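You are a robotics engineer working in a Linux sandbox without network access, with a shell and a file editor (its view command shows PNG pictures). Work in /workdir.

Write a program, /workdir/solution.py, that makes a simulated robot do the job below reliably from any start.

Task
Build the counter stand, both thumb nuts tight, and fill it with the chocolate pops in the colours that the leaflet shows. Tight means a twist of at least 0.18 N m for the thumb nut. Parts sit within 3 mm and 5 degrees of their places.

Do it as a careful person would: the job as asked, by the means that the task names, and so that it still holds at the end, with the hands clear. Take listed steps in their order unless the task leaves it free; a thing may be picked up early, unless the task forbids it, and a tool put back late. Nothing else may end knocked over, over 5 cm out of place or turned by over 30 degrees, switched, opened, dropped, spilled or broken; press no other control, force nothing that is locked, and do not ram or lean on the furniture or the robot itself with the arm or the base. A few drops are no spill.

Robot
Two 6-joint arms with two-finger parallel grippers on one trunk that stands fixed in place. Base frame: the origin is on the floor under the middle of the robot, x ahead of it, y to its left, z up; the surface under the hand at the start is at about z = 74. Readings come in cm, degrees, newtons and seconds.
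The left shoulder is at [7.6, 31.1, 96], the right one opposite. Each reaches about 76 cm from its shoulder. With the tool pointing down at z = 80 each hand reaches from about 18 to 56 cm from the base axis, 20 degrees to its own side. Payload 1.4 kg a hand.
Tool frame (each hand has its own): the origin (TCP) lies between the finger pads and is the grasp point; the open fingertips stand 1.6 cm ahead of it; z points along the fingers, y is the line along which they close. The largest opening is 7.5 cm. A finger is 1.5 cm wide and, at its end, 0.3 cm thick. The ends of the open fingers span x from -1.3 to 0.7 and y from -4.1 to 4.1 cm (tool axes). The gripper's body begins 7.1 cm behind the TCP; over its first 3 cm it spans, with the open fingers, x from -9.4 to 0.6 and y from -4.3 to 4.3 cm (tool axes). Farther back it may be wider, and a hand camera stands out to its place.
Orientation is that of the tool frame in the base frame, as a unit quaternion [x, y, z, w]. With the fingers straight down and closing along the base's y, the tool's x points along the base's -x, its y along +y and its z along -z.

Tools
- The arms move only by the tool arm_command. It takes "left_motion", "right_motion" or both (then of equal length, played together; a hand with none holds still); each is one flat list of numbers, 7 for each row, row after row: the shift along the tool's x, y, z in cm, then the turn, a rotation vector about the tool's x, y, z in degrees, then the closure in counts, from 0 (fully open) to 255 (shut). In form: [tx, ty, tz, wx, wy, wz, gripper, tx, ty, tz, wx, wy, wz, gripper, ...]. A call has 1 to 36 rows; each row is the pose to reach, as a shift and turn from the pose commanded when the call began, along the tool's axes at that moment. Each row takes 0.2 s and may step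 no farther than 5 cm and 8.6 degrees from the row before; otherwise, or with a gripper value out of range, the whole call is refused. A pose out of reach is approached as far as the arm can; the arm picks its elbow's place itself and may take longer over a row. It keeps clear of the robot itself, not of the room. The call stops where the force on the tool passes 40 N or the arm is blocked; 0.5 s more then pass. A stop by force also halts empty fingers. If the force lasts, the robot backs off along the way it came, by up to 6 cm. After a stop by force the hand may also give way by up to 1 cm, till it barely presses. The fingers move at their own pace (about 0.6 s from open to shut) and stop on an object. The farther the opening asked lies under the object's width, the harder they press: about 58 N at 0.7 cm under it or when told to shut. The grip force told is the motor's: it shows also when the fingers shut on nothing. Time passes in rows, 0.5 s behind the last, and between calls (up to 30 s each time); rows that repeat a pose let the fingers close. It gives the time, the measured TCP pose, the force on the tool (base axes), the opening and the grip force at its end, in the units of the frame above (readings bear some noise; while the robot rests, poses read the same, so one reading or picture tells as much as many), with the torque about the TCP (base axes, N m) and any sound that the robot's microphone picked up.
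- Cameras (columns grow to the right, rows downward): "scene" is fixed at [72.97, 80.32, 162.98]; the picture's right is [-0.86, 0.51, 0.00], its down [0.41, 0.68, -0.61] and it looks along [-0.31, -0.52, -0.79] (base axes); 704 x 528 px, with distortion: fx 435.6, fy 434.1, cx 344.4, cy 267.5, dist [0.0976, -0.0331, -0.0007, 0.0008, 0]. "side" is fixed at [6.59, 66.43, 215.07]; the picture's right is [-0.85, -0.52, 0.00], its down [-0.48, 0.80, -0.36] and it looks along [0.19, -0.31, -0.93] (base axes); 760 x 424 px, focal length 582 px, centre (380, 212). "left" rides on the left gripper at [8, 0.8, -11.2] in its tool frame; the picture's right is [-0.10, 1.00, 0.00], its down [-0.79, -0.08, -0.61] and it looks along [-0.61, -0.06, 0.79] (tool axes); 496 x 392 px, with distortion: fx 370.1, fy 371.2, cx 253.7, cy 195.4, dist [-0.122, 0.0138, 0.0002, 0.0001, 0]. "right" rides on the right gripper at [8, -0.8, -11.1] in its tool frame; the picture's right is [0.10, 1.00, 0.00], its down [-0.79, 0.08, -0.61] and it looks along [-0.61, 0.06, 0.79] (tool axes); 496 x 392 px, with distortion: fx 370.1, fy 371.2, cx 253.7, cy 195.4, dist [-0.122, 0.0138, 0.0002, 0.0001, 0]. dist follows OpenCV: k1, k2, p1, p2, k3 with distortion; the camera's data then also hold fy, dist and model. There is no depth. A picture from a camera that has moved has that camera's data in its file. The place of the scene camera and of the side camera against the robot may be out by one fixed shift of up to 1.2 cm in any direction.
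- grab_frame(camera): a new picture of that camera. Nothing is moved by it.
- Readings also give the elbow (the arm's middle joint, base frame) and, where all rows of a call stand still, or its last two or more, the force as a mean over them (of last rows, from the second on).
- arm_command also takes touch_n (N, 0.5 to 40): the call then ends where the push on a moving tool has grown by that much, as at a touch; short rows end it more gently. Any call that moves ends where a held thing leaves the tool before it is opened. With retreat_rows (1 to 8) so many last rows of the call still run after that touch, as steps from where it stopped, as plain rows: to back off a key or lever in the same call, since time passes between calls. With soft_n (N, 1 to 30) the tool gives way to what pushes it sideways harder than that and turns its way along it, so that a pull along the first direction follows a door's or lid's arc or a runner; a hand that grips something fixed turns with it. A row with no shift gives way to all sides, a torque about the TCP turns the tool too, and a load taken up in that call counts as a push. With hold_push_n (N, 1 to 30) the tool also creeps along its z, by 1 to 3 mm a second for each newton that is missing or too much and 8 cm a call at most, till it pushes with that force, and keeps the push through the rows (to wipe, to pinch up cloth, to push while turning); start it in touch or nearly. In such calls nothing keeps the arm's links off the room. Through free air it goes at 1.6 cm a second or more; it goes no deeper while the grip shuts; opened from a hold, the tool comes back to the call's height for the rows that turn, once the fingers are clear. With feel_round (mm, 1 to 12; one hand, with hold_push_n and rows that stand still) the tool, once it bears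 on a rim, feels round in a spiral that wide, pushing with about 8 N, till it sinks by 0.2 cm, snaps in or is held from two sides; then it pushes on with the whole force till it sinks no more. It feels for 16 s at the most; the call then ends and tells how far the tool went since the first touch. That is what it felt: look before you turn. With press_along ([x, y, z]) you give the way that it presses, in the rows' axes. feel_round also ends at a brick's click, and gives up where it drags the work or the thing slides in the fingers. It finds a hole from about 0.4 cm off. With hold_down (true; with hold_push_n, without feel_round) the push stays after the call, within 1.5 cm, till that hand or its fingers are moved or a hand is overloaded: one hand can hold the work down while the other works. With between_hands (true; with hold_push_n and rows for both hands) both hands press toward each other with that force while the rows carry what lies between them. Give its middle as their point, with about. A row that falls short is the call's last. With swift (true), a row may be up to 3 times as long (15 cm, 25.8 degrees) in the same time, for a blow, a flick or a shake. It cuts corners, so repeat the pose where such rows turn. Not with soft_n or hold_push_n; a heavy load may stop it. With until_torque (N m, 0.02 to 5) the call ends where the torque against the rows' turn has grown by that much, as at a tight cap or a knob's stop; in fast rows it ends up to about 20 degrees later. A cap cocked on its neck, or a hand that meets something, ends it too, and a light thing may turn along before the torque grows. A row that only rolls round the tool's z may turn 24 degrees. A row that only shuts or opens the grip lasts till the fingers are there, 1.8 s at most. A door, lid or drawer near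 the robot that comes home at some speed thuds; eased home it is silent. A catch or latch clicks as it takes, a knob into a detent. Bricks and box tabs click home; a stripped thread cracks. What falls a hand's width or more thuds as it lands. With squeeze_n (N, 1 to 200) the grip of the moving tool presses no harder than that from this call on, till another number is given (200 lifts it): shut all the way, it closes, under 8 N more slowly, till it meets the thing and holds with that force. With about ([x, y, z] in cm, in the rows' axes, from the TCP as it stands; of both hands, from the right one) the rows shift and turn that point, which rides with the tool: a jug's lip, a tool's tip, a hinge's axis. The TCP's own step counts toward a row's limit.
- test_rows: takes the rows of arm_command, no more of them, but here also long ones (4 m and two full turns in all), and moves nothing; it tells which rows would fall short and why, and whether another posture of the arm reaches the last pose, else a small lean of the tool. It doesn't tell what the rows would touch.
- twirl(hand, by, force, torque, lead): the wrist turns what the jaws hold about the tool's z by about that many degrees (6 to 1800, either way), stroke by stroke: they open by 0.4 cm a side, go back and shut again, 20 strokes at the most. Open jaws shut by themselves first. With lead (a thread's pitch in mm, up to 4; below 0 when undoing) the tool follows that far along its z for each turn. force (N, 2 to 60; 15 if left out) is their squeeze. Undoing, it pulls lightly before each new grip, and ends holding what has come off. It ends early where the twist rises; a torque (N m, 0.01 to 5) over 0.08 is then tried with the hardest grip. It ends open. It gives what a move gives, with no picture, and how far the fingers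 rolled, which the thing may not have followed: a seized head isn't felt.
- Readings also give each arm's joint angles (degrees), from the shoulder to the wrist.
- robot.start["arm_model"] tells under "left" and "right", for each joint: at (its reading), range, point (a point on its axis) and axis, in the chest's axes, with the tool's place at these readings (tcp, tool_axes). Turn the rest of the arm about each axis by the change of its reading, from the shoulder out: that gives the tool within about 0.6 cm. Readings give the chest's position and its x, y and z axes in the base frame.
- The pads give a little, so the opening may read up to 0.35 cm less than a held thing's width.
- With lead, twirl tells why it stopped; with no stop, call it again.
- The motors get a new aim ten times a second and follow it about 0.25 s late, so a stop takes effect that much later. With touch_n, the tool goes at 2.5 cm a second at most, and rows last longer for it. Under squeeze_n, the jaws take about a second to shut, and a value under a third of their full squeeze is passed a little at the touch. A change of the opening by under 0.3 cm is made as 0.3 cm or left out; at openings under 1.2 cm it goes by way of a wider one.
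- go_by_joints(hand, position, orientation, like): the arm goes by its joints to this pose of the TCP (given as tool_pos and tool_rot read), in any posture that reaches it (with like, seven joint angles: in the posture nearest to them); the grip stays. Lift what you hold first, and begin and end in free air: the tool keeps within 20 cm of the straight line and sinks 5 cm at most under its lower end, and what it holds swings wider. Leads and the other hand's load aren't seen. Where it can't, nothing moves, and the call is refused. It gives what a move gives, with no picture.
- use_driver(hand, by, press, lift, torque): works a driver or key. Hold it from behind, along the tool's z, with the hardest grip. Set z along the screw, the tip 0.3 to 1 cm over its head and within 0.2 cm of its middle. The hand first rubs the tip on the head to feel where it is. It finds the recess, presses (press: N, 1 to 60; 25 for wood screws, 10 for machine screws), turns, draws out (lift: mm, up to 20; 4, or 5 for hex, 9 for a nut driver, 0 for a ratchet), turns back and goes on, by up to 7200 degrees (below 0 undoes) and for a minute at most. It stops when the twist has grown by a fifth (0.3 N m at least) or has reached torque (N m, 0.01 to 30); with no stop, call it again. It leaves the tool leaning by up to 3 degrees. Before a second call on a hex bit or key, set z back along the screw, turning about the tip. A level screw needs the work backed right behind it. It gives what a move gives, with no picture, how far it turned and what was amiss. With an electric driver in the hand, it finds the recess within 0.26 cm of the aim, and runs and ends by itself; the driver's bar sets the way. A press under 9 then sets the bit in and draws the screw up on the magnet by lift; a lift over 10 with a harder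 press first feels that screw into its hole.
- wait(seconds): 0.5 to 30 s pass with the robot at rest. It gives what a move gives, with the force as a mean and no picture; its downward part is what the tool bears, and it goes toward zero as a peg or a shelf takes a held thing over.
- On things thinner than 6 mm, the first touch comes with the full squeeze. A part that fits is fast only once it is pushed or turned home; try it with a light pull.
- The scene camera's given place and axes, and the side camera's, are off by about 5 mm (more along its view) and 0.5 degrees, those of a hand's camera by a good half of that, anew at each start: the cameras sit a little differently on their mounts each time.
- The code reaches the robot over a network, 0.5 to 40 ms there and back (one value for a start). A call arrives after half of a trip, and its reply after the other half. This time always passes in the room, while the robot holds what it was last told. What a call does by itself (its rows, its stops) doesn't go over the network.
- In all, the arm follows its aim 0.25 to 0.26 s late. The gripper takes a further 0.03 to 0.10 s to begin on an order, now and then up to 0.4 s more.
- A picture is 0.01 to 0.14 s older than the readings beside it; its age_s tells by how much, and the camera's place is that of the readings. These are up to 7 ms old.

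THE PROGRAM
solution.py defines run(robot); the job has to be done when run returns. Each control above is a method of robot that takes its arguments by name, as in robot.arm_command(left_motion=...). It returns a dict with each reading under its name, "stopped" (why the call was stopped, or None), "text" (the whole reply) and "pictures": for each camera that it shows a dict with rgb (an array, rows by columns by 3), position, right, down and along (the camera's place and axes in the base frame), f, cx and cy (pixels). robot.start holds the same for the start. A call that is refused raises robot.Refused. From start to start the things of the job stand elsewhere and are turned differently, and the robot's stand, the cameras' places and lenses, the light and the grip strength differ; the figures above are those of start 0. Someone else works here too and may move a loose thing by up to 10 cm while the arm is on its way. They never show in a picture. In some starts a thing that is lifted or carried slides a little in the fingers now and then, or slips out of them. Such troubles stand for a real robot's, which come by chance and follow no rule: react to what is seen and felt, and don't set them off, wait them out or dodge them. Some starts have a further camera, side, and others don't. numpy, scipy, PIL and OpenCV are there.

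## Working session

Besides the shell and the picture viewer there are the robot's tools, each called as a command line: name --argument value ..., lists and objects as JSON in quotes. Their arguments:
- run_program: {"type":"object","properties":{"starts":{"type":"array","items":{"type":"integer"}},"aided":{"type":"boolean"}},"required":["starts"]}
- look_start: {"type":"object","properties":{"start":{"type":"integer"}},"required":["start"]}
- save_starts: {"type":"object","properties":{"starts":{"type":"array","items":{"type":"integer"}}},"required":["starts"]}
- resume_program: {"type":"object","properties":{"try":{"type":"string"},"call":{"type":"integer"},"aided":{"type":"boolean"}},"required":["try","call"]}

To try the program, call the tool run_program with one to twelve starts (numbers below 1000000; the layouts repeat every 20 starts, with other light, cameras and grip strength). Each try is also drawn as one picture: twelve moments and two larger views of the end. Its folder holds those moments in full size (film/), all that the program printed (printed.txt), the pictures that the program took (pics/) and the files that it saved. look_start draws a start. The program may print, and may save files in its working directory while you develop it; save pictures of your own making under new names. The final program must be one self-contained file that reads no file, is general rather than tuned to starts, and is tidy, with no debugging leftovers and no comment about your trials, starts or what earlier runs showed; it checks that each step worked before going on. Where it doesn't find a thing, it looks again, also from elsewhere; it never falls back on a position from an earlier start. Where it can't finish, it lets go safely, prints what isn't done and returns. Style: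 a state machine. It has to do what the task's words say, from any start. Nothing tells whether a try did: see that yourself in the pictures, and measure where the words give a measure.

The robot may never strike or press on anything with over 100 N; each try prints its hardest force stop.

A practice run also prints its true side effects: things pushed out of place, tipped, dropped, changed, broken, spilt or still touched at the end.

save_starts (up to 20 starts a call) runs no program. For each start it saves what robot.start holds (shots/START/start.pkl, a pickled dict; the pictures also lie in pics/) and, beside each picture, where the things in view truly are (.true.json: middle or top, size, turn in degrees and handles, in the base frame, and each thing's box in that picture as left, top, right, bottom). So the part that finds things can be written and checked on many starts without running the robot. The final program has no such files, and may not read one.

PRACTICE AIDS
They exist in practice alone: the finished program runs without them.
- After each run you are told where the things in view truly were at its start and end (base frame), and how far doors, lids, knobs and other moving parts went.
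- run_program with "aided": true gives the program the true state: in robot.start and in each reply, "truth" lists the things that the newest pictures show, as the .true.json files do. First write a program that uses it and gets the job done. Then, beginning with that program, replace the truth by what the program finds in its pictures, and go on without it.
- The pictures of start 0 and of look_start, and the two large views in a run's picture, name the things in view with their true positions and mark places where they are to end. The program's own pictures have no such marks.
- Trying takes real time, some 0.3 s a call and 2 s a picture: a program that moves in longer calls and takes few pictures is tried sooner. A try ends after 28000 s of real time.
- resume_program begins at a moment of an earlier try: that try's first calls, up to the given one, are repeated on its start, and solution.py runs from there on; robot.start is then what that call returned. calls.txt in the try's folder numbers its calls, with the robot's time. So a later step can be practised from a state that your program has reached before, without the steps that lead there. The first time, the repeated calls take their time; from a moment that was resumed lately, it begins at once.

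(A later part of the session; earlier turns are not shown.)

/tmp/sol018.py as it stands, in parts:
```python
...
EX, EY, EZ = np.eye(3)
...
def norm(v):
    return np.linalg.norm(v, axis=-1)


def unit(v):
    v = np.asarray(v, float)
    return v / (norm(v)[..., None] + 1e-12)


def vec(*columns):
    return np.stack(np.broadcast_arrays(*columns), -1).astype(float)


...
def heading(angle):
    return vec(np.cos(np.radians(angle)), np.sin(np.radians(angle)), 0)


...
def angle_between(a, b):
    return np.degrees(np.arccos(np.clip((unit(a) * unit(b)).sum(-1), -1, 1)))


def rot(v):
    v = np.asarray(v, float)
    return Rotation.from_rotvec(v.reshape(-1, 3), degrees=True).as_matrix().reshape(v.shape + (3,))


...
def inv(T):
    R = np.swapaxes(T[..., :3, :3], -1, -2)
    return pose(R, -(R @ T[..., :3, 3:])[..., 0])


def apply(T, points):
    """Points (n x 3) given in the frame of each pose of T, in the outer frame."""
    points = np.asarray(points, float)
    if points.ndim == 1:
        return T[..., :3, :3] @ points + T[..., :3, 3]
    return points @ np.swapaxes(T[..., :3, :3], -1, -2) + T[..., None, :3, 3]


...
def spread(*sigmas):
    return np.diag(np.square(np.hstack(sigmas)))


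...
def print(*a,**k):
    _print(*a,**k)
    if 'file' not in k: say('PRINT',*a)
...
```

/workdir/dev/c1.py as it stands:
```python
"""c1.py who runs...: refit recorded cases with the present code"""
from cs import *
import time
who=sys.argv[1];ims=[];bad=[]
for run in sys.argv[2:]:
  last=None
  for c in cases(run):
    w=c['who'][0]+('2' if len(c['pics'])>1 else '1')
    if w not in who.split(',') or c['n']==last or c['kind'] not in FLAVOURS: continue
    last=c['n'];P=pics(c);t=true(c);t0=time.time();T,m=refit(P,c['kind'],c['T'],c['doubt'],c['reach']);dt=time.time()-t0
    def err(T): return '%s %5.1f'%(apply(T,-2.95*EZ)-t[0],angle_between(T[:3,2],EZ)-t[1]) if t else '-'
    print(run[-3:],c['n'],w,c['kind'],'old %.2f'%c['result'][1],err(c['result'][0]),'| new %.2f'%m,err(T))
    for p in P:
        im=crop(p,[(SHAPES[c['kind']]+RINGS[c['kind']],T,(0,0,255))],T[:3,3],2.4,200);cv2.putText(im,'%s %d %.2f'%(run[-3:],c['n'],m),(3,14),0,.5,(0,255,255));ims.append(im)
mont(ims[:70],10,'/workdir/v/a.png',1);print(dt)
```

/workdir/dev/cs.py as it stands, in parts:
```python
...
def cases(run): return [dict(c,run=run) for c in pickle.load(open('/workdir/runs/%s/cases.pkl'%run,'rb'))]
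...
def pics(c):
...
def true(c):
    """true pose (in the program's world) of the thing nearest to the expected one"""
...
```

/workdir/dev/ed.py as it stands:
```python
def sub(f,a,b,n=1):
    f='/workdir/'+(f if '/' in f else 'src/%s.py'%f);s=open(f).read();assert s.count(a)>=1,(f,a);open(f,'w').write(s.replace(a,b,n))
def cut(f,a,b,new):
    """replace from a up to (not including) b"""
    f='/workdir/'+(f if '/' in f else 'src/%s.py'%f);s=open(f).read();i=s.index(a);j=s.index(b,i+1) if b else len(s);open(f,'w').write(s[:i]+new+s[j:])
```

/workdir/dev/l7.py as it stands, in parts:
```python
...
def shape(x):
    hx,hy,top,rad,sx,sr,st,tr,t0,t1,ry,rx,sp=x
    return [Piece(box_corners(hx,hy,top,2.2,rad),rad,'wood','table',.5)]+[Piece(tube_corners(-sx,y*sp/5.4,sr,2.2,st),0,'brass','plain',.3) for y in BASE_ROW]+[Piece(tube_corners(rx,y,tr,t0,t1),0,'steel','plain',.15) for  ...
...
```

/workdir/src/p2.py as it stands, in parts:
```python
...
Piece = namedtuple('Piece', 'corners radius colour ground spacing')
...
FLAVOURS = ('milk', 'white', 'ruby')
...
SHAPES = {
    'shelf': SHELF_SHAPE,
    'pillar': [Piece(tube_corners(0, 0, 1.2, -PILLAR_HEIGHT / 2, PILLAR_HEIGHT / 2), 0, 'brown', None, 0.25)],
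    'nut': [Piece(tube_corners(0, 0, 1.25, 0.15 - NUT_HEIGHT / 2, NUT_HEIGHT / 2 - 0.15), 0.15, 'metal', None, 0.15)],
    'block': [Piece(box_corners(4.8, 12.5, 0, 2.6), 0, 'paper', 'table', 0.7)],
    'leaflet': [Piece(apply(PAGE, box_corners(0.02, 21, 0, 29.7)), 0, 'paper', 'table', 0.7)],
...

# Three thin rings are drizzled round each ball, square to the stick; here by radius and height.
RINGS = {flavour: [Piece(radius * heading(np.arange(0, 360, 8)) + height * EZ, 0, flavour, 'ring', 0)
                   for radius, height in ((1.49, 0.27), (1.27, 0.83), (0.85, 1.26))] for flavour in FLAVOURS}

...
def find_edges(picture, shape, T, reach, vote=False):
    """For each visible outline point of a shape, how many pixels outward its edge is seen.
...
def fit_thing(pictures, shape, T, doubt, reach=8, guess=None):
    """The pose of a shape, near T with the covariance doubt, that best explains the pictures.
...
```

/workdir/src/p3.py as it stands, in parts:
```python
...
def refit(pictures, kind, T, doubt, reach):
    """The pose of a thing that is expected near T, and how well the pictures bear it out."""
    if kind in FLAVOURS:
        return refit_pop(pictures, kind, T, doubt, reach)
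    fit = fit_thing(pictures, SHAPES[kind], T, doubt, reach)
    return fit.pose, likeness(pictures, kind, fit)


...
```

View /workdir/v/a.png

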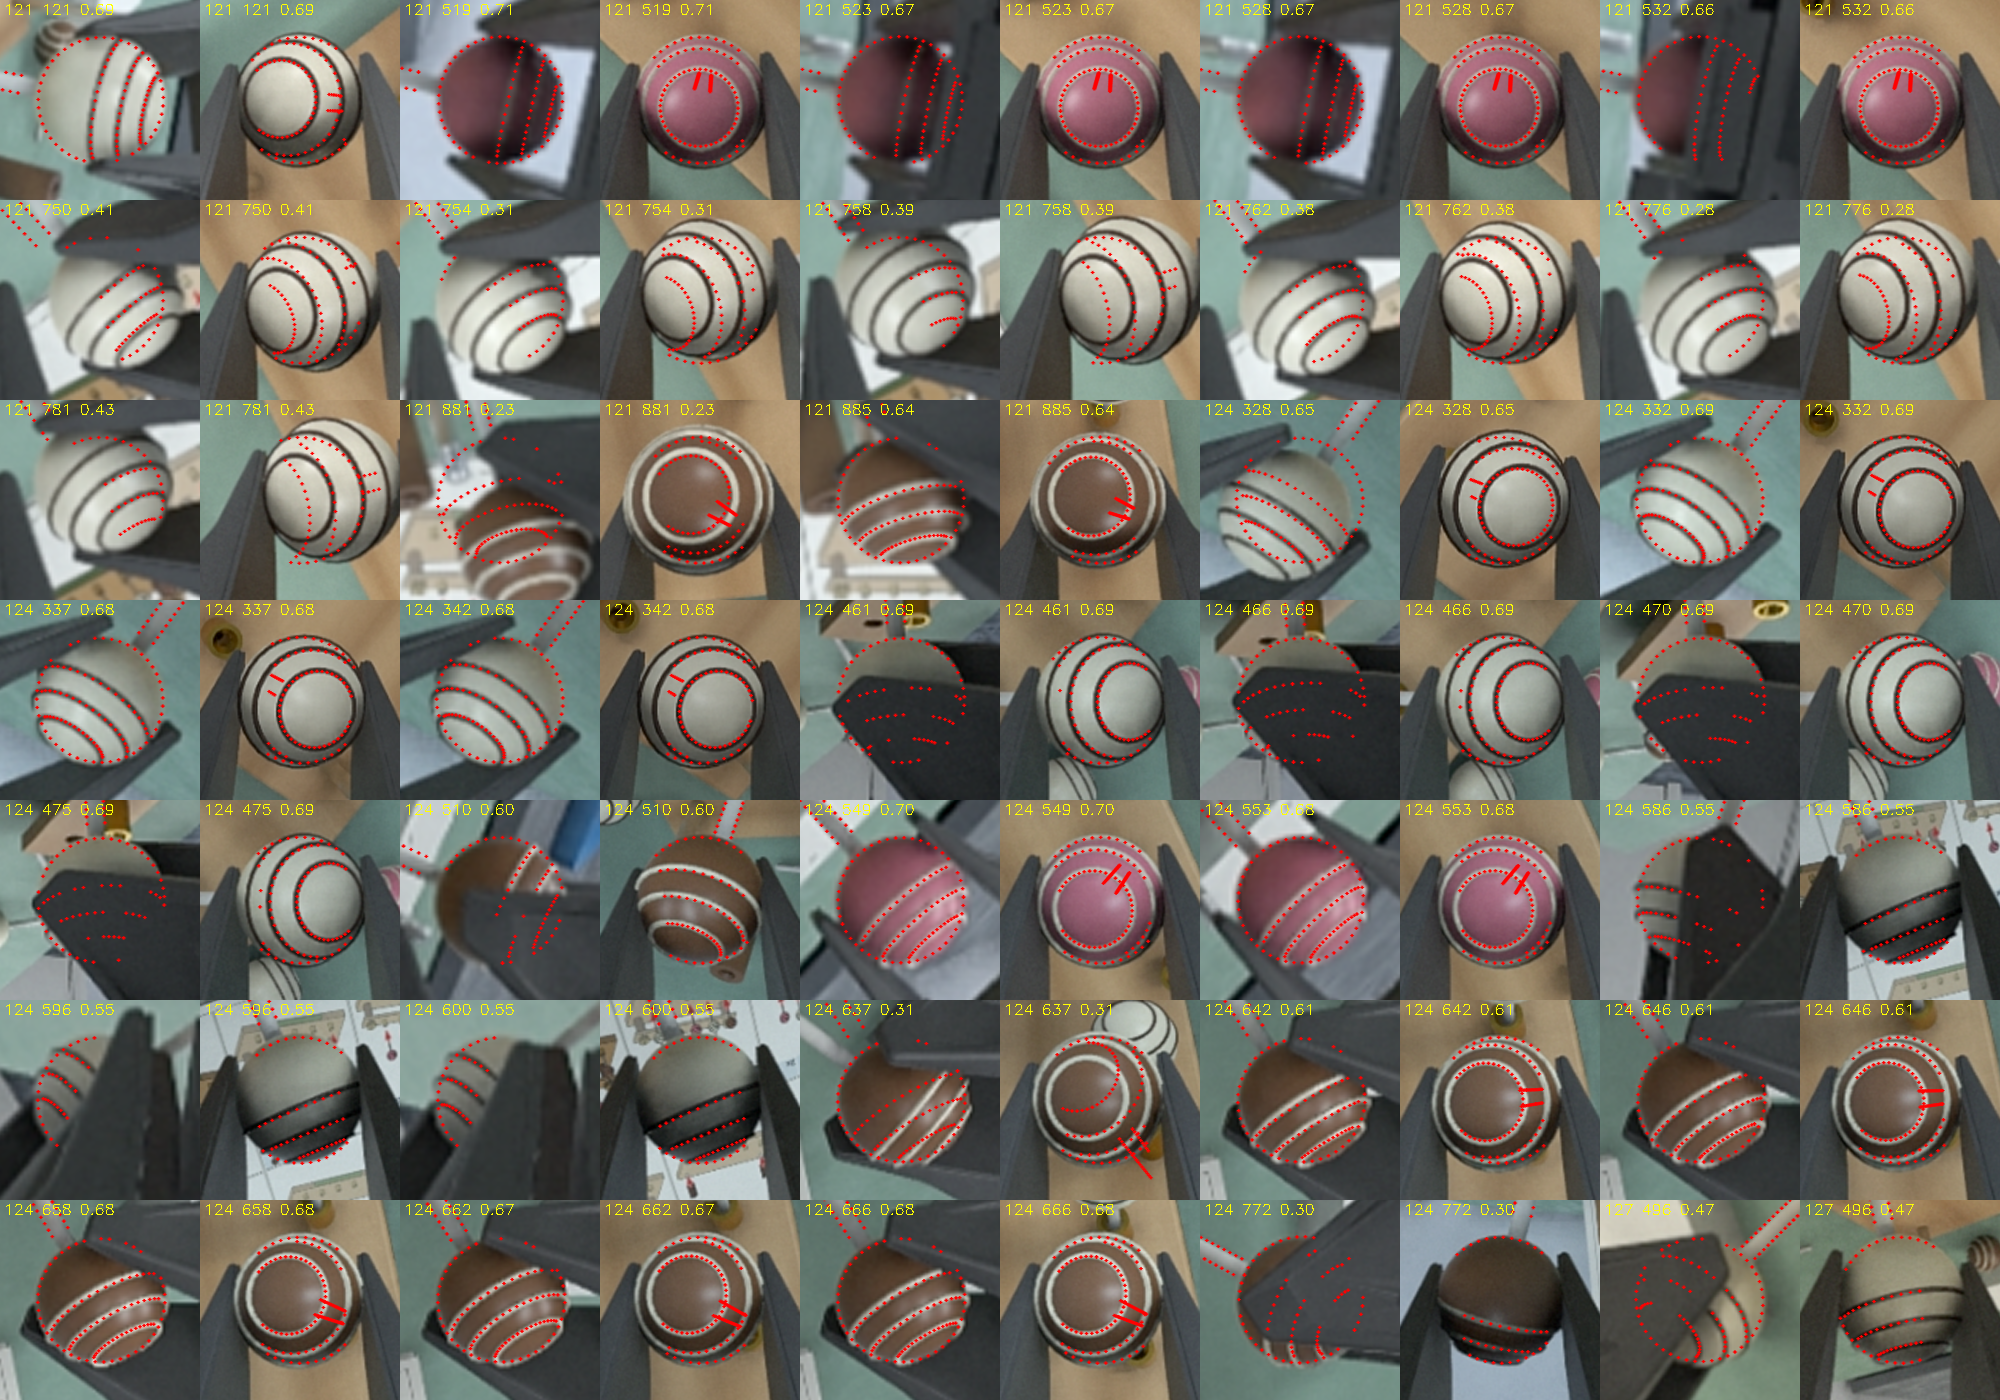

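```bash
cd /workdir/dev; grep -h start /tmp/rp?.txt;  python c1.py measure1 018_start121 018_start124 018_start127; cp ../v/a.png ../v/b.png
```

```text
018_start121 51
018_start124 90
018_start127 44
018_start123 59
121 116 measure1 white old 0.37 [-0.17  0.19  0.27]   1.5 | new 0.64 [-0.18  0.07  0.43]   4.3
121 514 measure1 ruby old 0.69 [ 0.79 -0.51  0.19]  -1.8 | new 0.66 [-0.31  0.21  0.08]  -2.3
121 745 measure1 white old 0.16 [ 0.29 -0.4   0.24]  -1.1 | new 0.68 [0.17 0.37 0.13]  -0.7
121 876 measure1 milk old 0.56 [ 0.9   1.43 -0.27]  -2.0 | new 0.54 [0.47 0.48 0.42]   2.9
124 242 measure1 white old 0.32 [0.7  1.47 0.12]  -1.9 | new 0.35 [0.26 0.92 0.6 ]   5.5
124 245 measure1 white old 0.68 [ 5.04  1.81 -4.48]  27.5 | new 0.23 [ 5.38  1.72 -4.05]  22.6
124 323 measure1 white old 0.24 [0.32 0.76 0.56]   0.7 | new 0.68 [ 0.12 -0.17  0.34]  -0.1
124 451 measure1 white old 0.17 [0.11 0.11 0.61]   0.2 | new 0.69 [0.07 0.13 0.28]   0.8
124 505 measure1 milk old 0.36 [-0.15 -0.04  0.33]   0.9 | new 0.54 [-0.16  0.02  0.71]   0.2
124 543 measure1 ruby old 0.57 [-0.24 -1.09  0.1 ]  -2.5 | new 0.61 [0.03 0.24 0.15]   0.3
124 581 measure1 white old 0.59 [-0.1   0.05 -0.47]  -4.9 | new 0.54 [-0.14  0.17  0.96]   0.5
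124 631 measure1 milk old 0.25 [ 0.02 -0.15  2.17]  30.7 | new 0.65 [0.03 0.01 0.45]   3.9
124 767 measure1 milk old 0.44 [ 0.09  0.09 -0.42] -10.5 | new 0.37 [-0.11 -0.06  0.49]   1.1
124 780 measure1 milk old 0.48 [-0.23  0.26 -0.83]  -5.7 | new 0.37 [-0.16  0.25  0.43]  -0.6
127 491 measure1 white old 0.43 [-0.06  0.01 -0.69]  -2.6 | new 0.55 [-0.02 -0.21  0.94]   0.2
127 531 measure1 ruby old 0.65 [ 1.11 -0.99 -0.04]  -0.8 | new 0.50 [0.3  0.26 0.18]   2.7
127 576 measure1 white old 0.39 [ 0.33  0.01 -0.12]  -4.3 | new 0.70 [-0.33  0.07  0.4 ]   1.5
127 678 measure1 milk old 0.56 [ 0.03  0.11 -0.04]  -1.2 | new 0.55 [0.07 0.13 0.56]   1.3
127 690 measure1 milk old 0.43 [ 0.19  0.17 -0.03]   1.1 | new 0.44 [0.22 0.19 0.65]   2.3
0.1217641830444336
```

```bash
cd /workdir/dev; sed -i "s/T,m=refit(P,c\['kind'\],c\['T'\],c\['doubt'\],c\['reach'\])/T,m=refit(P,c['kind'],c['T'],spread([3,3,5],[.45]*3) if w=='find_again1' else c['doubt'],c['reach'])/" c1.py; python c1.py find_again1 018_start121 018_start124 018_start127 018_start123; sed -n '/^class Calibration/,$p' ../src/p1.py
```

```text
121 108 find_again1 white old 0.52 [-0.25 -0.09  0.29]   1.2 | new 0.76 [-0.31 -0.09  0.33]   1.9
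121 144 find_again1 milk old 0.29 [1.   0.29 0.07]  -1.0 | new 0.74 [-0.5   0.13  0.35]   0.9
121 210 find_again1 milk old 0.33 [ 1.   -1.45  0.36]   5.7 | new 0.69 [-0.49 -0.18  0.26]   0.7
121 273 find_again1 milk old 0.30 [1.18 0.15 0.16]   0.7 | new 0.65 [-0.44 -0.06  0.28]  -0.0
121 331 find_again1 milk old 0.27 [ 1.14 -1.24  0.39]   4.7 | new 0.65 [-0.49 -0.06  0.28]   0.5
121 382 find_again1 milk old 0.27 [0.9  0.18 0.09]   0.0 | new 0.73 [-0.46  0.01  0.25]   0.3
121 436 find_again1 milk old 0.30 [ 1.1  -0.02  0.15]   0.3 | new 0.66 [-0.09  0.07  0.46]   3.8
121 507 find_again1 ruby old 0.47 [-0.07  0.06  0.14]  -1.4 | new 0.65 [-0.29  0.4   0.43]   2.6
121 560 find_again1 white old 0.32 [0.38 0.03 0.33]   0.7 | new 0.73 [0.2  0.33 0.36]   1.5
121 614 find_again1 white old 0.31 [ 0.61 -0.14  0.27]   0.2 | new 0.74 [0.06 0.45 0.37]   1.1
121 671 find_again1 white old 0.33 [ 0.55 -0.18  0.28]  -0.1 | new 0.73 [0.17 0.35 0.34]   1.2
121 740 find_again1 white old 0.41 [ 0.39 -0.02  0.3 ]   0.2 | new 0.73 [0.16 0.42 0.35]   1.4
121 805 find_again1 milk old 0.29 [ 0.91 -0.07  0.08]  -0.3 | new 0.76 [-0.54 -0.32  0.25]  -0.3
121 870 find_again1 milk old 0.37 [ 0.96  1.36 -0.07]  -0.3 | new 0.71 [0.01 0.11 0.37]   0.3
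121 968 find_again1 milk old 0.30 [ 1.1  -1.45  0.43]   6.5 | new 0.76 [-0.48 -0.09  0.3 ]   0.3
121 1032 find_again1 milk old 0.31 [1.04 0.31 0.12]   0.4 | new 0.78 [-0.48  0.14  0.35]   0.8
121 1101 find_again1 milk old 0.27 [ 0.55 -0.01  0.15]   0.6 | new 0.71 [-0.43 -0.18  0.34]   1.3
121 1167 find_again1 milk old 0.28 [0.82 0.16 0.21]   1.3 | new 0.71 [-0.48 -0.05  0.27]  -0.1
124 103 find_again1 white old 0.35 [1.34 0.94 0.27]   0.4 | new 0.74 [-0.23 -0.3   0.38]   1.4
124 170 find_again1 white old 0.27 [1.02 1.05 0.06]  -1.8 | new 0.76 [ 0.14 -0.05  0.22]   0.5
124 236 find_again1 white old 0.40 [1.12 0.93 0.1 ]  -3.3 | new 0.74 [-0.23 -0.37  0.43]   1.7
124 256 find_again1 white old 0.00 [3.39 4.52 0.  ]   0.0 | new 0.00 [ 5.15  5.25 -0.16]  -0.2
124 317 find_again1 white old 0.38 [0.3  0.14 0.41]   1.6 | new 0.74 [-0.24 -0.36  0.56]   2.1
124 445 find_again1 white old 0.43 [ 0.18 -0.24  0.22]  -0.1 | new 0.73 [-0.03  0.16  0.32]   1.9
124 499 find_again1 milk old 0.65 [-0.13  0.05  0.24]   1.9 | new 0.69 [-0.17  0.12  0.74]   1.2
124 535 find_again1 ruby old 0.40 [ 0.04 -0.44 -0.02]  -1.9 | new 0.63 [0.27 0.2  0.29]   2.0
124 576 find_again1 white old 0.79 [-0.04  0.13  0.05]  -7.5 | new 0.79 [-0.13  0.14  0.9 ]   0.6
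124 623 find_again1 milk old 0.38 [ 0.4  -0.38 -0.  ]  -0.1 | new 0.71 [-0.02  0.2   0.29]   1.3
124 760 find_again1 milk old 0.55 [ 0.04  0.2  -0.41] -10.8 | new 0.59 [-0.21  0.06  0.81]   1.0
124 790 find_again1 milk old 0.49 [-0.38  0.42 -0.63] -16.1 | new 0.45 [-0.09  0.21  0.82]  -0.1
124 794 find_again1 milk old 0.17 [ 0.    0.34 -0.59] -16.6 | new 0.67 [-0.41  0.41  0.21]  -1.9
124 856 find_again1 milk old 0.17 [ 0.47 -0.2   0.22]   1.3 | new 0.66 [-0.32  0.18  0.27]  -0.8
124 930 find_again1 milk old 0.10 [-0.56 -0.12  0.98]  16.2 | new 0.65 [-0.3   0.13  0.27]  -0.6
124 987 find_again1 milk old 0.13 [-0.17  0.19  0.21]  -0.0 | new 0.68 [-0.35  0.14  0.25]  -1.4
127 97 find_again1 milk old 0.05 [0.73 1.67 0.82]   6.6 | new 0.03 [0.12 0.26 0.53]   1.1
127 155 find_again1 milk old 0.21 [0.16 0.52 0.25]   2.6 | new 0.70 [-0.22 -0.26  0.45]  -0.4
127 222 find_again1 milk old 0.11 [0.09 1.32 0.24]   1.3 | new 0.09 [-0.12  0.39  0.38]   0.7
127 285 find_again1 milk old 0.09 [0.14 0.92 0.27]   1.2 | new 0.08 [-0.06  0.41  0.34]   0.6
127 346 find_again1 milk old 0.13 [0.19 0.8  0.17]   1.5 | new 0.13 [-0.09  0.25  0.22]  -0.3
127 419 find_again1 milk old 0.11 [0.28 0.77 0.19]   1.4 | new 0.10 [0.04 0.27 0.22]  -0.3
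127 483 find_again1 white old 0.81 [ 0.02 -0.33  0.15]  -6.0 | new 0.79 [-0.06 -0.36  1.04]   0.4
127 526 find_again1 ruby old 0.44 [ 1.59 -0.58  0.12]   3.2 | new 0.62 [-0.47  0.28  0.18]   0.7
127 568 find_again1 white old 0.44 [ 0.1  -0.06  0.05]  -4.8 | new 0.46 [-0.32  0.25  0.43]   2.5
127 609 find_again1 milk old 0.26 [-0.12  0.28  0.22]   2.4 | new 0.29 [-0.23 -0.17  0.3 ]  -0.6
127 672 find_again1 milk old 0.56 [-0.04 -0.13  0.18]  -0.8 | new 0.60 [-0.   -0.11  0.92]   0.8
127 702 find_again1 milk old 0.55 [ 0.17 -0.14 -0.12]  -3.4 | new 0.62 [ 0.23 -0.12  0.86]   1.6
127 706 find_again1 milk old 0.31 [1.84 1.02 0.1 ]   1.8 | new 0.66 [-0.21 -0.19  0.15]  -0.6
127 779 find_again1 milk old 0.16 [-0.28 -0.13  0.39]   1.4 | new 0.21 [-0.24 -0.3   0.36]  -0.7
127 836 find_again1 milk old 0.35 [1.66 1.39 0.1 ]   3.1 | new 0.63 [-0.4   0.02  0.19]   0.3
127 913 find_again1 milk old 0.17 [0.08 0.48 0.06]  -0.0 | new 0.67 [-0.52 -0.09  0.22]  -0.1
123 99 find_again1 white old 0.58 [-0.17  0.14 -0.08]  -7.1 | new 0.56 [ 0.03 -0.05  0.73]   1.6
123 138 find_again1 milk old 0.16 [1.35 0.74 0.19]   0.3 | new 0.53 [-0.29  0.42  0.37]  -1.8
123 207 find_again1 milk old 0.12 [1.34 0.67 0.66]   0.7 | new 0.63 [-0.93 -0.09  0.76]   1.0
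123 279 find_again1 milk old 0.13 [1.43 0.73 0.28]   1.8 | new 0.54 [-0.28  0.46  0.39]  -1.9
123 354 find_again1 milk old 0.05 [1.95 0.53 0.43]   1.5 | new 0.56 [-0.86 -0.05  0.63]   1.1
123 417 find_again1 milk old 0.22 [1.55 0.76 0.01]   0.3 | new 0.53 [-0.11  0.42  0.17]  -2.6
123 483 find_again1 milk old 0.23 [ 1.31  0.67 -0.03]   0.5 | new 0.57 [-0.39  0.36  0.25]  -1.5
123 538 find_again1 milk old 0.10 [-0.48  0.1   0.14]  -3.0 | new 0.67 [-0.37  0.17  0.31]  -1.6
123 611 find_again1 milk old 0.10 [-0.3   0.18  0.14]  -1.1 | new 0.68 [-0.44  0.29  0.26]  -1.5
123 672 find_again1 milk old 0.13 [ 0.05  0.25 -0.02]  -2.9 | new 0.68 [-0.56  0.25  0.2 ]  -2.3
123 739 find_again1 milk old 0.13 [-0.01  0.25  0.13]  -0.6 | new 0.65 [-0.54  0.32  0.22]  -1.8
123 803 find_again1 milk old 0.08 [-0.9   0.13  0.3 ]  -0.0 | new 0.65 [-0.6   0.28  0.29]  -1.6
123 872 find_again1 milk old 0.15 [0.32 0.24 0.23]   1.3 | new 0.64 [-0.61  0.28  0.4 ]   0.3
123 941 find_again1 white old 0.30 [-0.51  0.16  0.42]  -0.5 | new 0.72 [-0.59 -0.07  0.46]   1.6
123 1004 find_again1 white old 0.19 [-0.34  0.11  0.38]  -0.1 | new 0.72 [-0.48 -0.06  0.44]   1.4
123 1077 find_again1 white old 0.16 [-0.39  0.1   0.41]  -0.0 | new 0.72 [-0.5  -0.06  0.47]   1.2
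123 1134 find_again1 white old 0.18 [0.09 0.01 0.32]  -0.7 | new 0.72 [-0.42 -0.08  0.49]   1.5
123 1203 find_again1 white old 0.42 [0.04 0.19 0.24]  -3.8 | new 0.71 [-0.47 -0.07  0.6 ]   2.1
123 1362 find_again1 ruby old 0.30 [ 0.56 -0.17  0.26]   2.8 | new 0.44 [-0.23  0.23  0.39]   2.9
123 1437 find_again1 ruby old 0.37 [ 0.76  0.18 -0.01]  -1.4 | new 0.46 [-0.26  0.35  0.42]   3.4
0.1587202548980713
class Calibration:
    """Where the hands and their cameras truly are, learnt from their views of the stand's base.

    The 25 numbers of an arm: joint zeroes, sag of four joints per cm of lever, twist of the arm's
    mount, shift of the tool, twist of the camera on the tool.
    """
    MEAN = np.hstack([np.zeros(6), [0.008, 0.002, 0.04, 0.017], np.zeros(15)])
    SIGMA = np.hstack([[0.2] * 3, [2.5] * 3, [0.008, 0.006, 0.015, 0.015], [0.47] * 3, [0.63] * 3,
                       [0.08] * 3, [0.22] * 3, [0.26] * 3])
    SCATTER = spread([0.08] * 3, [0.05] * 3)
    Sight = namedtuple('Sight', 'hand q camera weight place')

    def __init__(self):
        self.errors = {hand: self.MEAN.copy() for hand in HANDS}
        self.doubt = {hand: spread(self.SIGMA) for hand in HANDS}
        self.finger_sights = {hand: [] for hand in HANDS}
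        self.sights, self.places, self.drifts = [], [], []
        self.place_doubt = np.zeros((3, 3))

    @property
    def stand(self):
        return flat(*self.places[-1])

    def new_place(self, drift, place=None):
        """From now on the stand may be off its last place by about drift cm."""
        self.places.append(self.places[-1] if place is None else place)
        self.drifts.append(drift * np.array([1, 1, 3]))
        self.place_doubt = spread(self.drifts[-1] if place is None else np.zeros(3))

    @staticmethod
    def joint_error(hand, q, e):
        frames = joint_frames(hand, q)
        weight = apply(frames[5], [6, 0, 0])
        levers = vec(0, *[np.cross(weight - frames[j][..., :3, 3], frames[j][..., :3, :3] @ JOINT_AXES[j])[..., 2]
                          for j in range(1, 5)], 0)
        return e[..., :6] + levers * vec(0, *np.moveaxis(e[..., 6:10], -1, 0), 0)

    @staticmethod
    def mount(hand, e):
        return twisted(pose(p=shoulder(hand)), e[..., 10:16]) @ pose(p=-shoulder(hand))

    def tool(self, hand, q, e=None):
        e = self.errors[hand] if e is None else e
        return self.mount(hand, e) @ forward(hand, q + self.joint_error(hand, q, e)) @ pose(p=e[..., 16:19])

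    def lens(self, hand, e=None):
        """The camera's pose in the tool's frame."""
        return twisted(camera_mount(hand), (self.errors[hand] if e is None else e)[..., 19:25])

    def camera(self, hand, q, e=None):
        return self.tool(hand, q, e) @ self.lens(hand, e)

    def joints(self, hand, T):
        """The joint readings at which the tool truly has the poses T, and their leeway."""
        e = self.errors[hand]
        q, stretch = inverse(hand, inv(self.mount(hand, e)) @ T @ pose(p=-e[16:19]))
        q = q - self.joint_error(hand, q - e[:6], e)
        return q, leeway(q, stretch)

    def camera_doubt(self, hand, q):
        """Covariance of the twist by which the camera may be off against the stand."""
        camera = self.camera(hand, q)
        J = twist_to(camera, self.camera(hand, q, self.errors[hand] + 1e-3 * np.eye(25))).T / 1e-3
        doubt = J @ self.doubt[hand] @ J.T + self.SCATTER
        if self.places:
            J = twist_to(camera, flat(*(self.places[-1] + 1e-3 * np.eye(3)).T) @ inv(self.stand) @ camera).T / 1e-3
            doubt += J @ self.place_doubt @ J.T
        return doubt

    def add_sight(self, hand, q, camera, weight):
        """Takes in a measured camera pose with its information matrix."""
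        weight = weight @ np.linalg.inv(np.eye(6) + self.SCATTER @ weight)
        self.sights.append(self.Sight(hand, q, inv(self.stand) @ camera, weight, len(self.places) - 1))
        self.solve()

    def solve(self):
        size = 50 + 3 * len(self.places)
        for _ in range(3):
            H, g = np.eye(size) / 20.0 ** 2, np.zeros(size)
            for k in range(1, len(self.places)):
                at, J = 47 + 3 * k + np.arange(6), np.hstack([np.eye(3), -np.eye(3)]) / self.drifts[k][:, None]
                H[np.ix_(at, at)] += J.T @ J
                g[at] -= J.T @ J @ np.hstack(self.places[k - 1:k + 1])
            for k, hand in enumerate(HANDS):
                own, e = np.arange(25) + 25 * k, self.errors[hand]
                H[own, own] += 1 / self.SIGMA ** 2
                g[own] += (self.MEAN - e) / self.SIGMA ** 2
                for twist, weight in self.finger_sights[hand]:
                    H[np.ix_(own[19:], own[19:])] += weight
                    g[own[19:]] += weight @ (twist - e[19:])
                sights = [s for s in self.sights if s.hand == hand]
                if not sights:
                    continue
                q, relative = np.array([s.q for s in sights]), np.array([s.camera for s in sights])
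                places = np.array([self.places[s.place] for s in sights])
                model, seen = self.camera(hand, q), flat(*places.T) @ relative
                by_error = twist_to(model[:, None], self.camera(hand, q[:, None], e + 1e-3 * np.eye(25)))
                nudged = flat(*np.moveaxis(places[:, None] + 1e-3 * np.eye(3), -1, 0)) @ relative[:, None]
                slopes = np.concatenate([by_error, twist_to(nudged, seen[:, None])], 1) / 1e-3
                for s, J, miss in zip(sights, slopes, twist_to(model, seen)):
                    W = s.weight / (1 + (miss @ s.weight @ miss / 25 if len(sights) > 4 else 0))
                    at = np.hstack([own, 50 + 3 * s.place + np.arange(3)])
                    H[np.ix_(at, at)] += J @ W @ J.T
                    g[at] += J @ W @ miss
            step = np.linalg.solve(H, g)
            self.places = list(np.array(self.places) + step[50:].reshape(-1, 3))
            for k, hand in enumerate(HANDS):
                self.errors[hand] = self.errors[hand] + step[25 * k:25 * k + 25]
        for k, hand in enumerate(HANDS):
            own = slice(25 * k, 25 * k + 25)
            self.doubt[hand] = np.linalg.inv(H[own, own])
        self.place_doubt = np.linalg.inv(H[-3:, -3:])
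```

View /workdir/v/a.png

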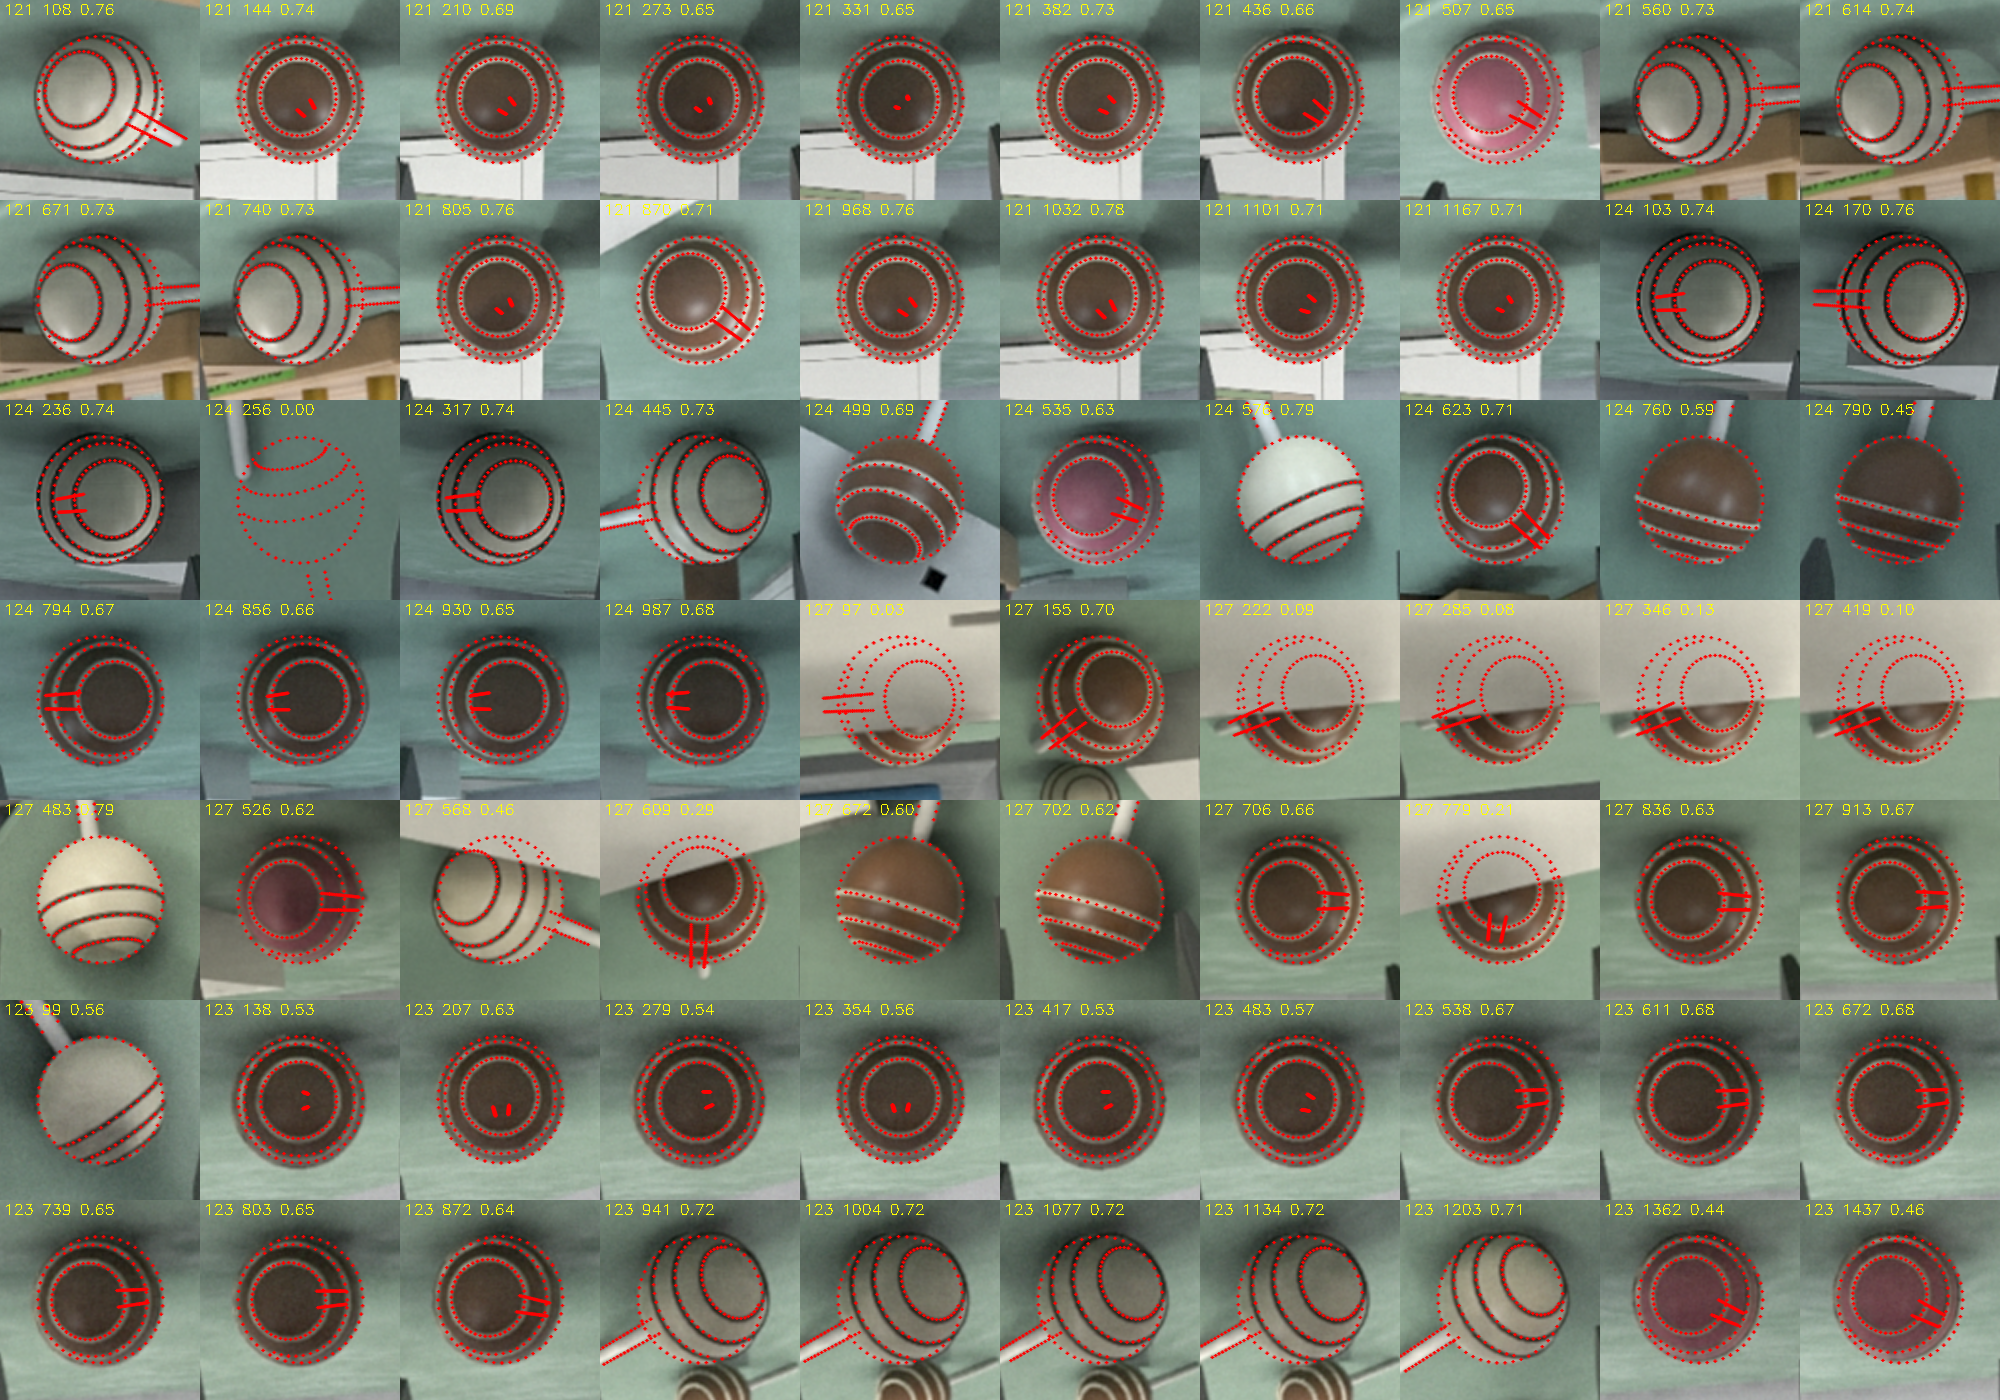

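```bash
cd /workdir/dev; grep -h start /tmp/rp?.txt | tr '\n' ' '; cat > a9.py <<'E'
from cs import *
C=[]
for run in ['018_start121','018_start127','018_start124','018_start123','018_start122']:
  last=None
  for c in cases(run):
    if c['kind'] in FLAVOURS and len(c['pics'])==2 and c['n']!=last and all(p['on_stand'] is not None for p in c['pics']):
        last=c['n'];t=true(c)
        if t is None: continue
        P=pics(c);T,m=refit(P,c['kind'],c['T'],c['doubt'],c['reach'])
        if m>.45 and norm(apply(T,-2.95*EZ)-t[0])<.25: C.append((c,P,T,t))
print(len(C))
par=np.array([[1.49, 0.27], [1.27, 0.83], [0.85, 1.26]]);R=1.5
for it in range(5):
    A=[[],[],[]];b=[[],[],[]];S={f:[] for f in FLAVOURS};D=[];E=[]
    for c,P,T,t in C:
        k=c['kind'];rings=[Piece(r*heading(np.arange(0,360,8))+h*EZ,0,k,'ring',0) for r,h in par];shape=[SHAPES[k][0]._replace(radius=R),SHAPES[k][1]]+rings
        T=fit_thing(P,shape,T,spread([4]*3,[.3]*3),3).pose;E.append(np.append(apply(T,-2.95*EZ)-t[0],angle_between(T[:3,2],EZ)-t[1]))
        p=min(P,key=lambda p:norm(p.eye-T[:3,3]));e=find_edges(p,shape,T,3)
        U=fit_thing([p],shape[:1]+rings,T,spread([4]*3,[.6]*3),3).pose;D.append((U[:3,3]-T[:3,3])@unit(T[:3,3]-p.eye))
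        ok=e.found&(abs(e.offset)<2.5);loc=apply(inv(T),e.points);n=e.normals@T[:3,:3]
        S[k]+=list((e.offset/e.scale)[ok&(e.piece==0)])
        for i in range(3):
            s=ok&(e.piece==2+i);A[i]+=list(np.c_[(n[s]*unit(loc[s]*[1,1,0])).sum(1),n[s,2]]);b[i]+=list((e.offset/e.scale)[s])
    print('R %.3f'%R,par.round(3).tolist(),{f:round(np.median(v),3) for f,v in S.items()},'depth %.2f %.2f'%(np.mean(D),np.std(D)),np.mean(E,0),np.std(E,0))
    par=par+1.3*np.array([np.linalg.lstsq(np.array(a),np.array(v),rcond=None)[0] for a,v in zip(A,b)]);R+=np.median(sum(S.values(),[]))
E
python a9.py
```

```text
018_start121 51 018_start124 90 018_start122 59 018_start127 44 018_start123 59 65
R 1.500 [[1.49, 0.27], [1.27, 0.83], [0.85, 1.26]] {'milk': np.float64(-0.008), 'white': np.float64(0.018), 'ruby': np.float64(-0.03)} depth -0.29 0.17 [-0.06 -0.    0.08  0.39] [0.07 0.07 0.06 1.17]
R 1.498 [[1.545, 0.275], [1.304, 0.849], [0.866, 1.288]] {'milk': np.float64(-0.003), 'white': np.float64(0.023), 'ruby': np.float64(-0.028)} depth 0.02 0.16 [-0.04 -0.01  0.06  0.3 ] [0.07 0.06 0.06 0.97]
R 1.499 [[1.533, 0.272], [1.298, 0.846], [0.862, 1.284]] {'milk': np.float64(-0.005), 'white': np.float64(0.022), 'ruby': np.float64(-0.028)} depth -0.02 0.15 [-0.05 -0.01  0.06  0.3 ] [0.07 0.06 0.06 0.98]
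R 1.498 [[1.535, 0.272], [1.299, 0.846], [0.863, 1.285]] {'milk': np.float64(-0.002), 'white': np.float64(0.022), 'ruby': np.float64(-0.029)} depth -0.02 0.16 [-0.05 -0.01  0.06  0.31] [0.07 0.06 0.06 0.98]
R 1.499 [[1.534, 0.271], [1.299, 0.846], [0.863, 1.284]] {'milk': np.float64(-0.003), 'white': np.float64(0.022), 'ruby': np.float64(-0.028)} depth -0.02 0.16 [-0.05 -0.01  0.06  0.31] [0.07 0.06 0.06 0.98]
```

```bash
cd /workdir/dev; python - <<'E'
from ed import *
sub('p2','''# Three thin rings are drizzled round each ball, square to the stick; here by radius and height.
RINGS = {flavour: [Piece(radius * heading(np.arange(0, 360, 8)) + height * EZ, 0, flavour, 'ring', 0)
                   for radius, height in ((1.49, 0.27), (1.27, 0.83), (0.85, 1.26))] for flavour in FLAVOURS}''','''# Three thin rings are drizzled round each ball, square to the stick.
RINGS = {flavour: [Piece(rot(vec(0, 0, np.arange(0, 360, 8))) @ rot(-latitude * EY) @ (1.553 * EX), 0, flavour, 'ring', 0)
                   for latitude in (10, 33, 56)] for flavour in FLAVOURS}''')
E
cd ../runs; f(){ awk -v a=$2 -v b=$3 '{n=substr($1,2)+0} n>=a&&n<=b' $1/dbg.txt | grep -v -E ' cam |STOCK' | cut -c1-150; }; f 018_start124 236 256; echo; f 018_start121 866 905; echo;  f 018_start127 672 706 | grep -v slide
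```

```text
[236 424s]  refit white [-1.89  3.47  4.54  1.19  0.9   0.11] 0.40
[237 426s]   slide right aim-now [ 0.07 -0.03  0.18  0.27  0.1  -0.01] at [ 50.14 -32.78  76.12] F [-1.  0.  0.]
[238 427s]   slide right aim-now [-0.09 -0.05 -0.05 -0.02  0.06 -0.03] at [ 50.42 -32.75  76.14] F [-1. -0.  0.]
[239 430s]   gap right (0, 5) 2.72 6.50
[240 432s]   slide right aim-now [-0.06 -0.79 -0.05  0.2  -0.07  0.58] at [ 50.32 -32.43  79.04] F [ 0.  0. -0.]
[242 433s]  refit white [ 0.64 -0.85 -0.29 -0.19  0.33 -0.02] 0.32
[242 433s]  refit white [ 37.69 -60.23  19.62   3.15   4.55  -0.22] 0.67
[242 433s]  MEAS [ 10.52 -36.87   6.77] 143.9 TRUE (array([  8.1, -42.5,   3.8]), 79, -61.0)
[242 433s] STATE put ('white', -4.2, -10.8)
[242 433s] STATE put_aside ('white', -4.2, -10.8)
[242 433s] STATE set_down ('white', -4.2, -10.8)
[245 442s]  refit white [-0.48  1.26  1.43  0.35 -0.18 -0.43] 0.68
[245 442s]  MEAS [ 13.77 -49.45   3.62] 79.5 TRUE (array([  8.7, -51.2,   8.1]), 52, -79.0)
[246 444s]   slide right aim-now [ 0.23 -0.63 -0.1   0.22 -0.02  0.27] at [ 50.9  -38.81  82.23] F [ 3.  1. -0.]
[247 445s]   slide right aim-now [ 0.03 -0.38  0.1   0.1   0.08  0.06] at [ 51.18 -38.91  81.6 ] F [-4. -1.  0.]
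[248 446s]   slide right aim-now [-0.11  0.07  0.15 -0.04  0.03 -0.11] at [ 51.28 -38.81  81.35] F [0. 1. 0.]
[249 447s]   slide right aim-now [-0.1   0.26  0.26  0.01  0.11 -0.01] at [ 51.12 -38.9   81.  ] F [2. 0. 0.]
[250 448s]   slide right aim-now [-0.2   0.18  0.22  0.05  0.01 -0.12] at [ 51.07 -38.75  80.86] F [-1. -0. -0.]
[251 449s]   slide right aim-now [-0.3   0.15  0.39  0.12  0.03 -0.04] at [ 51.04 -38.82  80.53] F [-1. -0.  1.]
[251 449s] LOWER white -0.29 mouth 0.00 [-0.15 -0.01  0.18  0.09 -0.    0.29] [ 12.93 -49.42   0.7 ] 80.1 TRUE (array([  7.7, -50.9,   5.2]), 53, -81.
[252 450s]   slide right aim-now [-0.    0.01 -0.    0.02  0.   -0.01] at [ 51.02 -38.82  80.49] F [-1.  0.  0.]
[253 451s]   gap right (np.float64(3.8),) 3.81 0.10
[254 453s]   slide right aim-now [-0.17 -0.6   0.15  0.19  0.06  0.46] at [ 50.41 -36.97  82.85] F [ 0. -0. -1.]
[256 454s]  refit white [-0.   -0.    0.   -1.97 -0.42 -0.09] 0.00
[256 454s] PRINT set_down: the white is not where it was
[256 454s] STATE recover ('white', -4.2, -10.8)

[866 1375s] STATE pick ('milk', -4.2, 10.8)
[866 1375s] PLAN milk [57.58 52.7  75.67] left 37.82  w 3.00 tilt 42 39
[867 1386s]   gap left (np.float64(4.3),) 4.29 0.10
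[870 1393s]  refit milk [-0.71  0.52  1.8   0.92  1.12 -0.31] 0.37
[871 1396s]   slide left aim-now [-0.15  0.68  0.03 -0.06  0.04 -0.48] at [58.26 53.41 76.36] F [-1. -0.  0.]
[872 1397s]   slide left aim-now [-0.1  -0.11 -0.09  0.05 -0.06 -0.04] at [58.16 53.51 75.91] F [-2. -1.  0.]
[873 1398s]   gap left (0, 5) 2.77 3.40
[874 1400s]   slide left aim-now [ 0.36 -0.78  0.12  0.17  0.07  0.71] at [58.08 53.53 78.27] F [ 3.  1. -1.]
[876 1401s]  refit milk [-0.8   0.57  0.15  0.11 -0.13 -0.16] 0.56
[876 1401s]  MEAS [12.89 43.22  2.83] 78.0 TRUE (array([11.91, 41.83,  3.1 ]), 80, -34.0)
[876 1401s] STATE put ('milk', -4.2, 10.8)
[881 1413s]  refit milk [ 2.45 -8.67 -0.04 -0.34  0.27  1.34] 0.46
[881 1413s]  MEAS [-3.83 11.45 12.26] 9.5 TRUE (array([-4.11, 11.33, 12.2 ]), 6, 0.0)
[882 1416s]   slide left aim-now [ 0.08  0.29  0.02 -0.06  0.1  -0.23] at [44.47 23.23 86.68] F [-2. -0.  0.]
[885 1417s]  refit milk [ 0.15  1.05  0.04  0.14 -0.03 -0.11] 0.37
[885 1417s]  refit milk [ 0.19  1.2  -0.08  0.14 -0.03 -0.1 ] 0.37
[885 1417s]  MEAS [-4.02 10.7  10.59] 0.7 TRUE (array([-4.25, 10.54, 10.7 ]), 2, -1.0)
[886 1420s]   slide left aim-now [-0.04  0.22  0.08 -0.01  0.04 -0.12] at [44.29 23.32 85.82] F [ 0. -0.  1.]
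[887 1421s]   slide left aim-now [ 0.04  0.31  0.23 -0.    0.13 -0.03] at [44.28 23.25 85.15] F [-0. -0.  0.]
[888 1422s]   slide left aim-now [ 0.   -0.02  0.31  0.07  0.22 -0.01] at [44.2  23.22 84.85] F [-0. -1.  0.]
[889 1422s]   slide left aim-now [ 0.07 -0.1   0.38  0.03  0.16 -0.06] at [44.3  23.36 84.65] F [-0. -0. -0.]
[890 1424s]   slide left aim-now [ 0.47 -0.05  0.41  0.07  0.32 -0.09] at [44.26 23.2  84.42] F [-1. -0.  2.]
[891 1425s]   slide left aim-now [ 0.73 -0.23  0.    0.09  0.37 -0.21] at [44.25 23.26 84.29] F [1. 0. 0.]
[892 1426s]   slide left aim-now [ 0.95 -0.06  0.11  0.09  0.41 -0.42] at [44.28 23.29 84.25] F [-1. -1.  2.]
[893 1428s] STOP stopped in row 2 (left hand): the held thing left the tool; the commanded pose is now the measured one
[893 1428s]   slide left aim-now [0. 0. 0. 0. 0. 0.] at [44.26 23.6  83.49] F [-2. -1.  1.]
[893 1428s] PRINT put: the milk left the hand
[893 1428s] STATE recover ('milk', -4.2, 10.8)
[894 1429s]   gap left (1.97,) 1.99 0.00
[895 1430s]   gap left (0.4,) 0.35 0.10
[896 1430s]   gap right (0.4,) 0.35 0.10
[900 1440s] STATE survey ('milk', -4.2, 10.8)

[672 1029s]  refit milk [ 0.51 -0.02  1.05  0.15 -0.2  -0.  ] 0.56
[675 1034s]   gap left (0, 5) 2.90 6.80
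[678 1037s]  refit milk [-0.03  0.34  1.21  0.05  0.26 -0.15] 0.56
[678 1037s]  MEAS [12.69 30.08  3.26] 78.8 TRUE (array([12.65, 29.98,  3.3 ]), 80, -30.0)
[678 1037s] STATE put ('milk', -4.2, 10.8)
[683 1048s]  refit milk [ 1.13  0.62 -0.17 -0.2   0.07  0.01] 0.17
[683 1048s]  refit milk [ 1.15  0.61 -0.21 -0.21  0.06  0.01] 0.15
[683 1048s] PRINT put: the milk is not seen in the hand
[683 1048s] STATE recover ('milk', -4.2, 10.8)
[684 1050s]   gap right (0.4,) 0.49 0.00
[687 1053s] STATE put_aside ('milk', -4.2, 10.8)
[687 1053s] STATE set_down ('milk', -4.2, 10.8)
[690 1064s]  refit milk [ 1.42 -1.17 -0.13 -0.02  0.03 -0.1 ] 0.43
[690 1064s]  refit milk [ 32.44 -20.74  -0.18  -0.05   0.08  -2.71] 0.40
[690 1064s]  MEAS [19.85 29.89  3.27] 81.1 TRUE (array([19.65, 29.73,  3.3 ]), 80, -39.0)
[697 1072s] LOWER milk -0.16 mouth 0.00 [-0.07  0.32 -0.06 -0.08 -0.07  0.16] [20.15 30.13  0.85] 80.3 TRUE (array([19.96, 30.02,  0.9 ]), 80, -39.0)
[699 1074s]   gap left (np.float64(3.8),) 3.78 0.10
[702 1077s]  refit milk [-2.59  2.23 -0.22  0.18 -0.04 -0.04] 0.55
[702 1077s] STATE pick ('milk', -4.2, 10.8)
[702 1077s] PLAN milk [61.34 36.01 75.46] left 37.22  w 3.00 tilt 52 26
[703 1079s]   gap left (np.float64(4.3),) 4.30 0.00
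[706 1086s]  refit milk [ 3.54 -3.84 -5.92  1.41  1.32 -0.05] 0.31
[706 1086s] PRINT pick: the milk is not where it was
[706 1086s] STATE recover ('milk', -4.2, 10.8)
```

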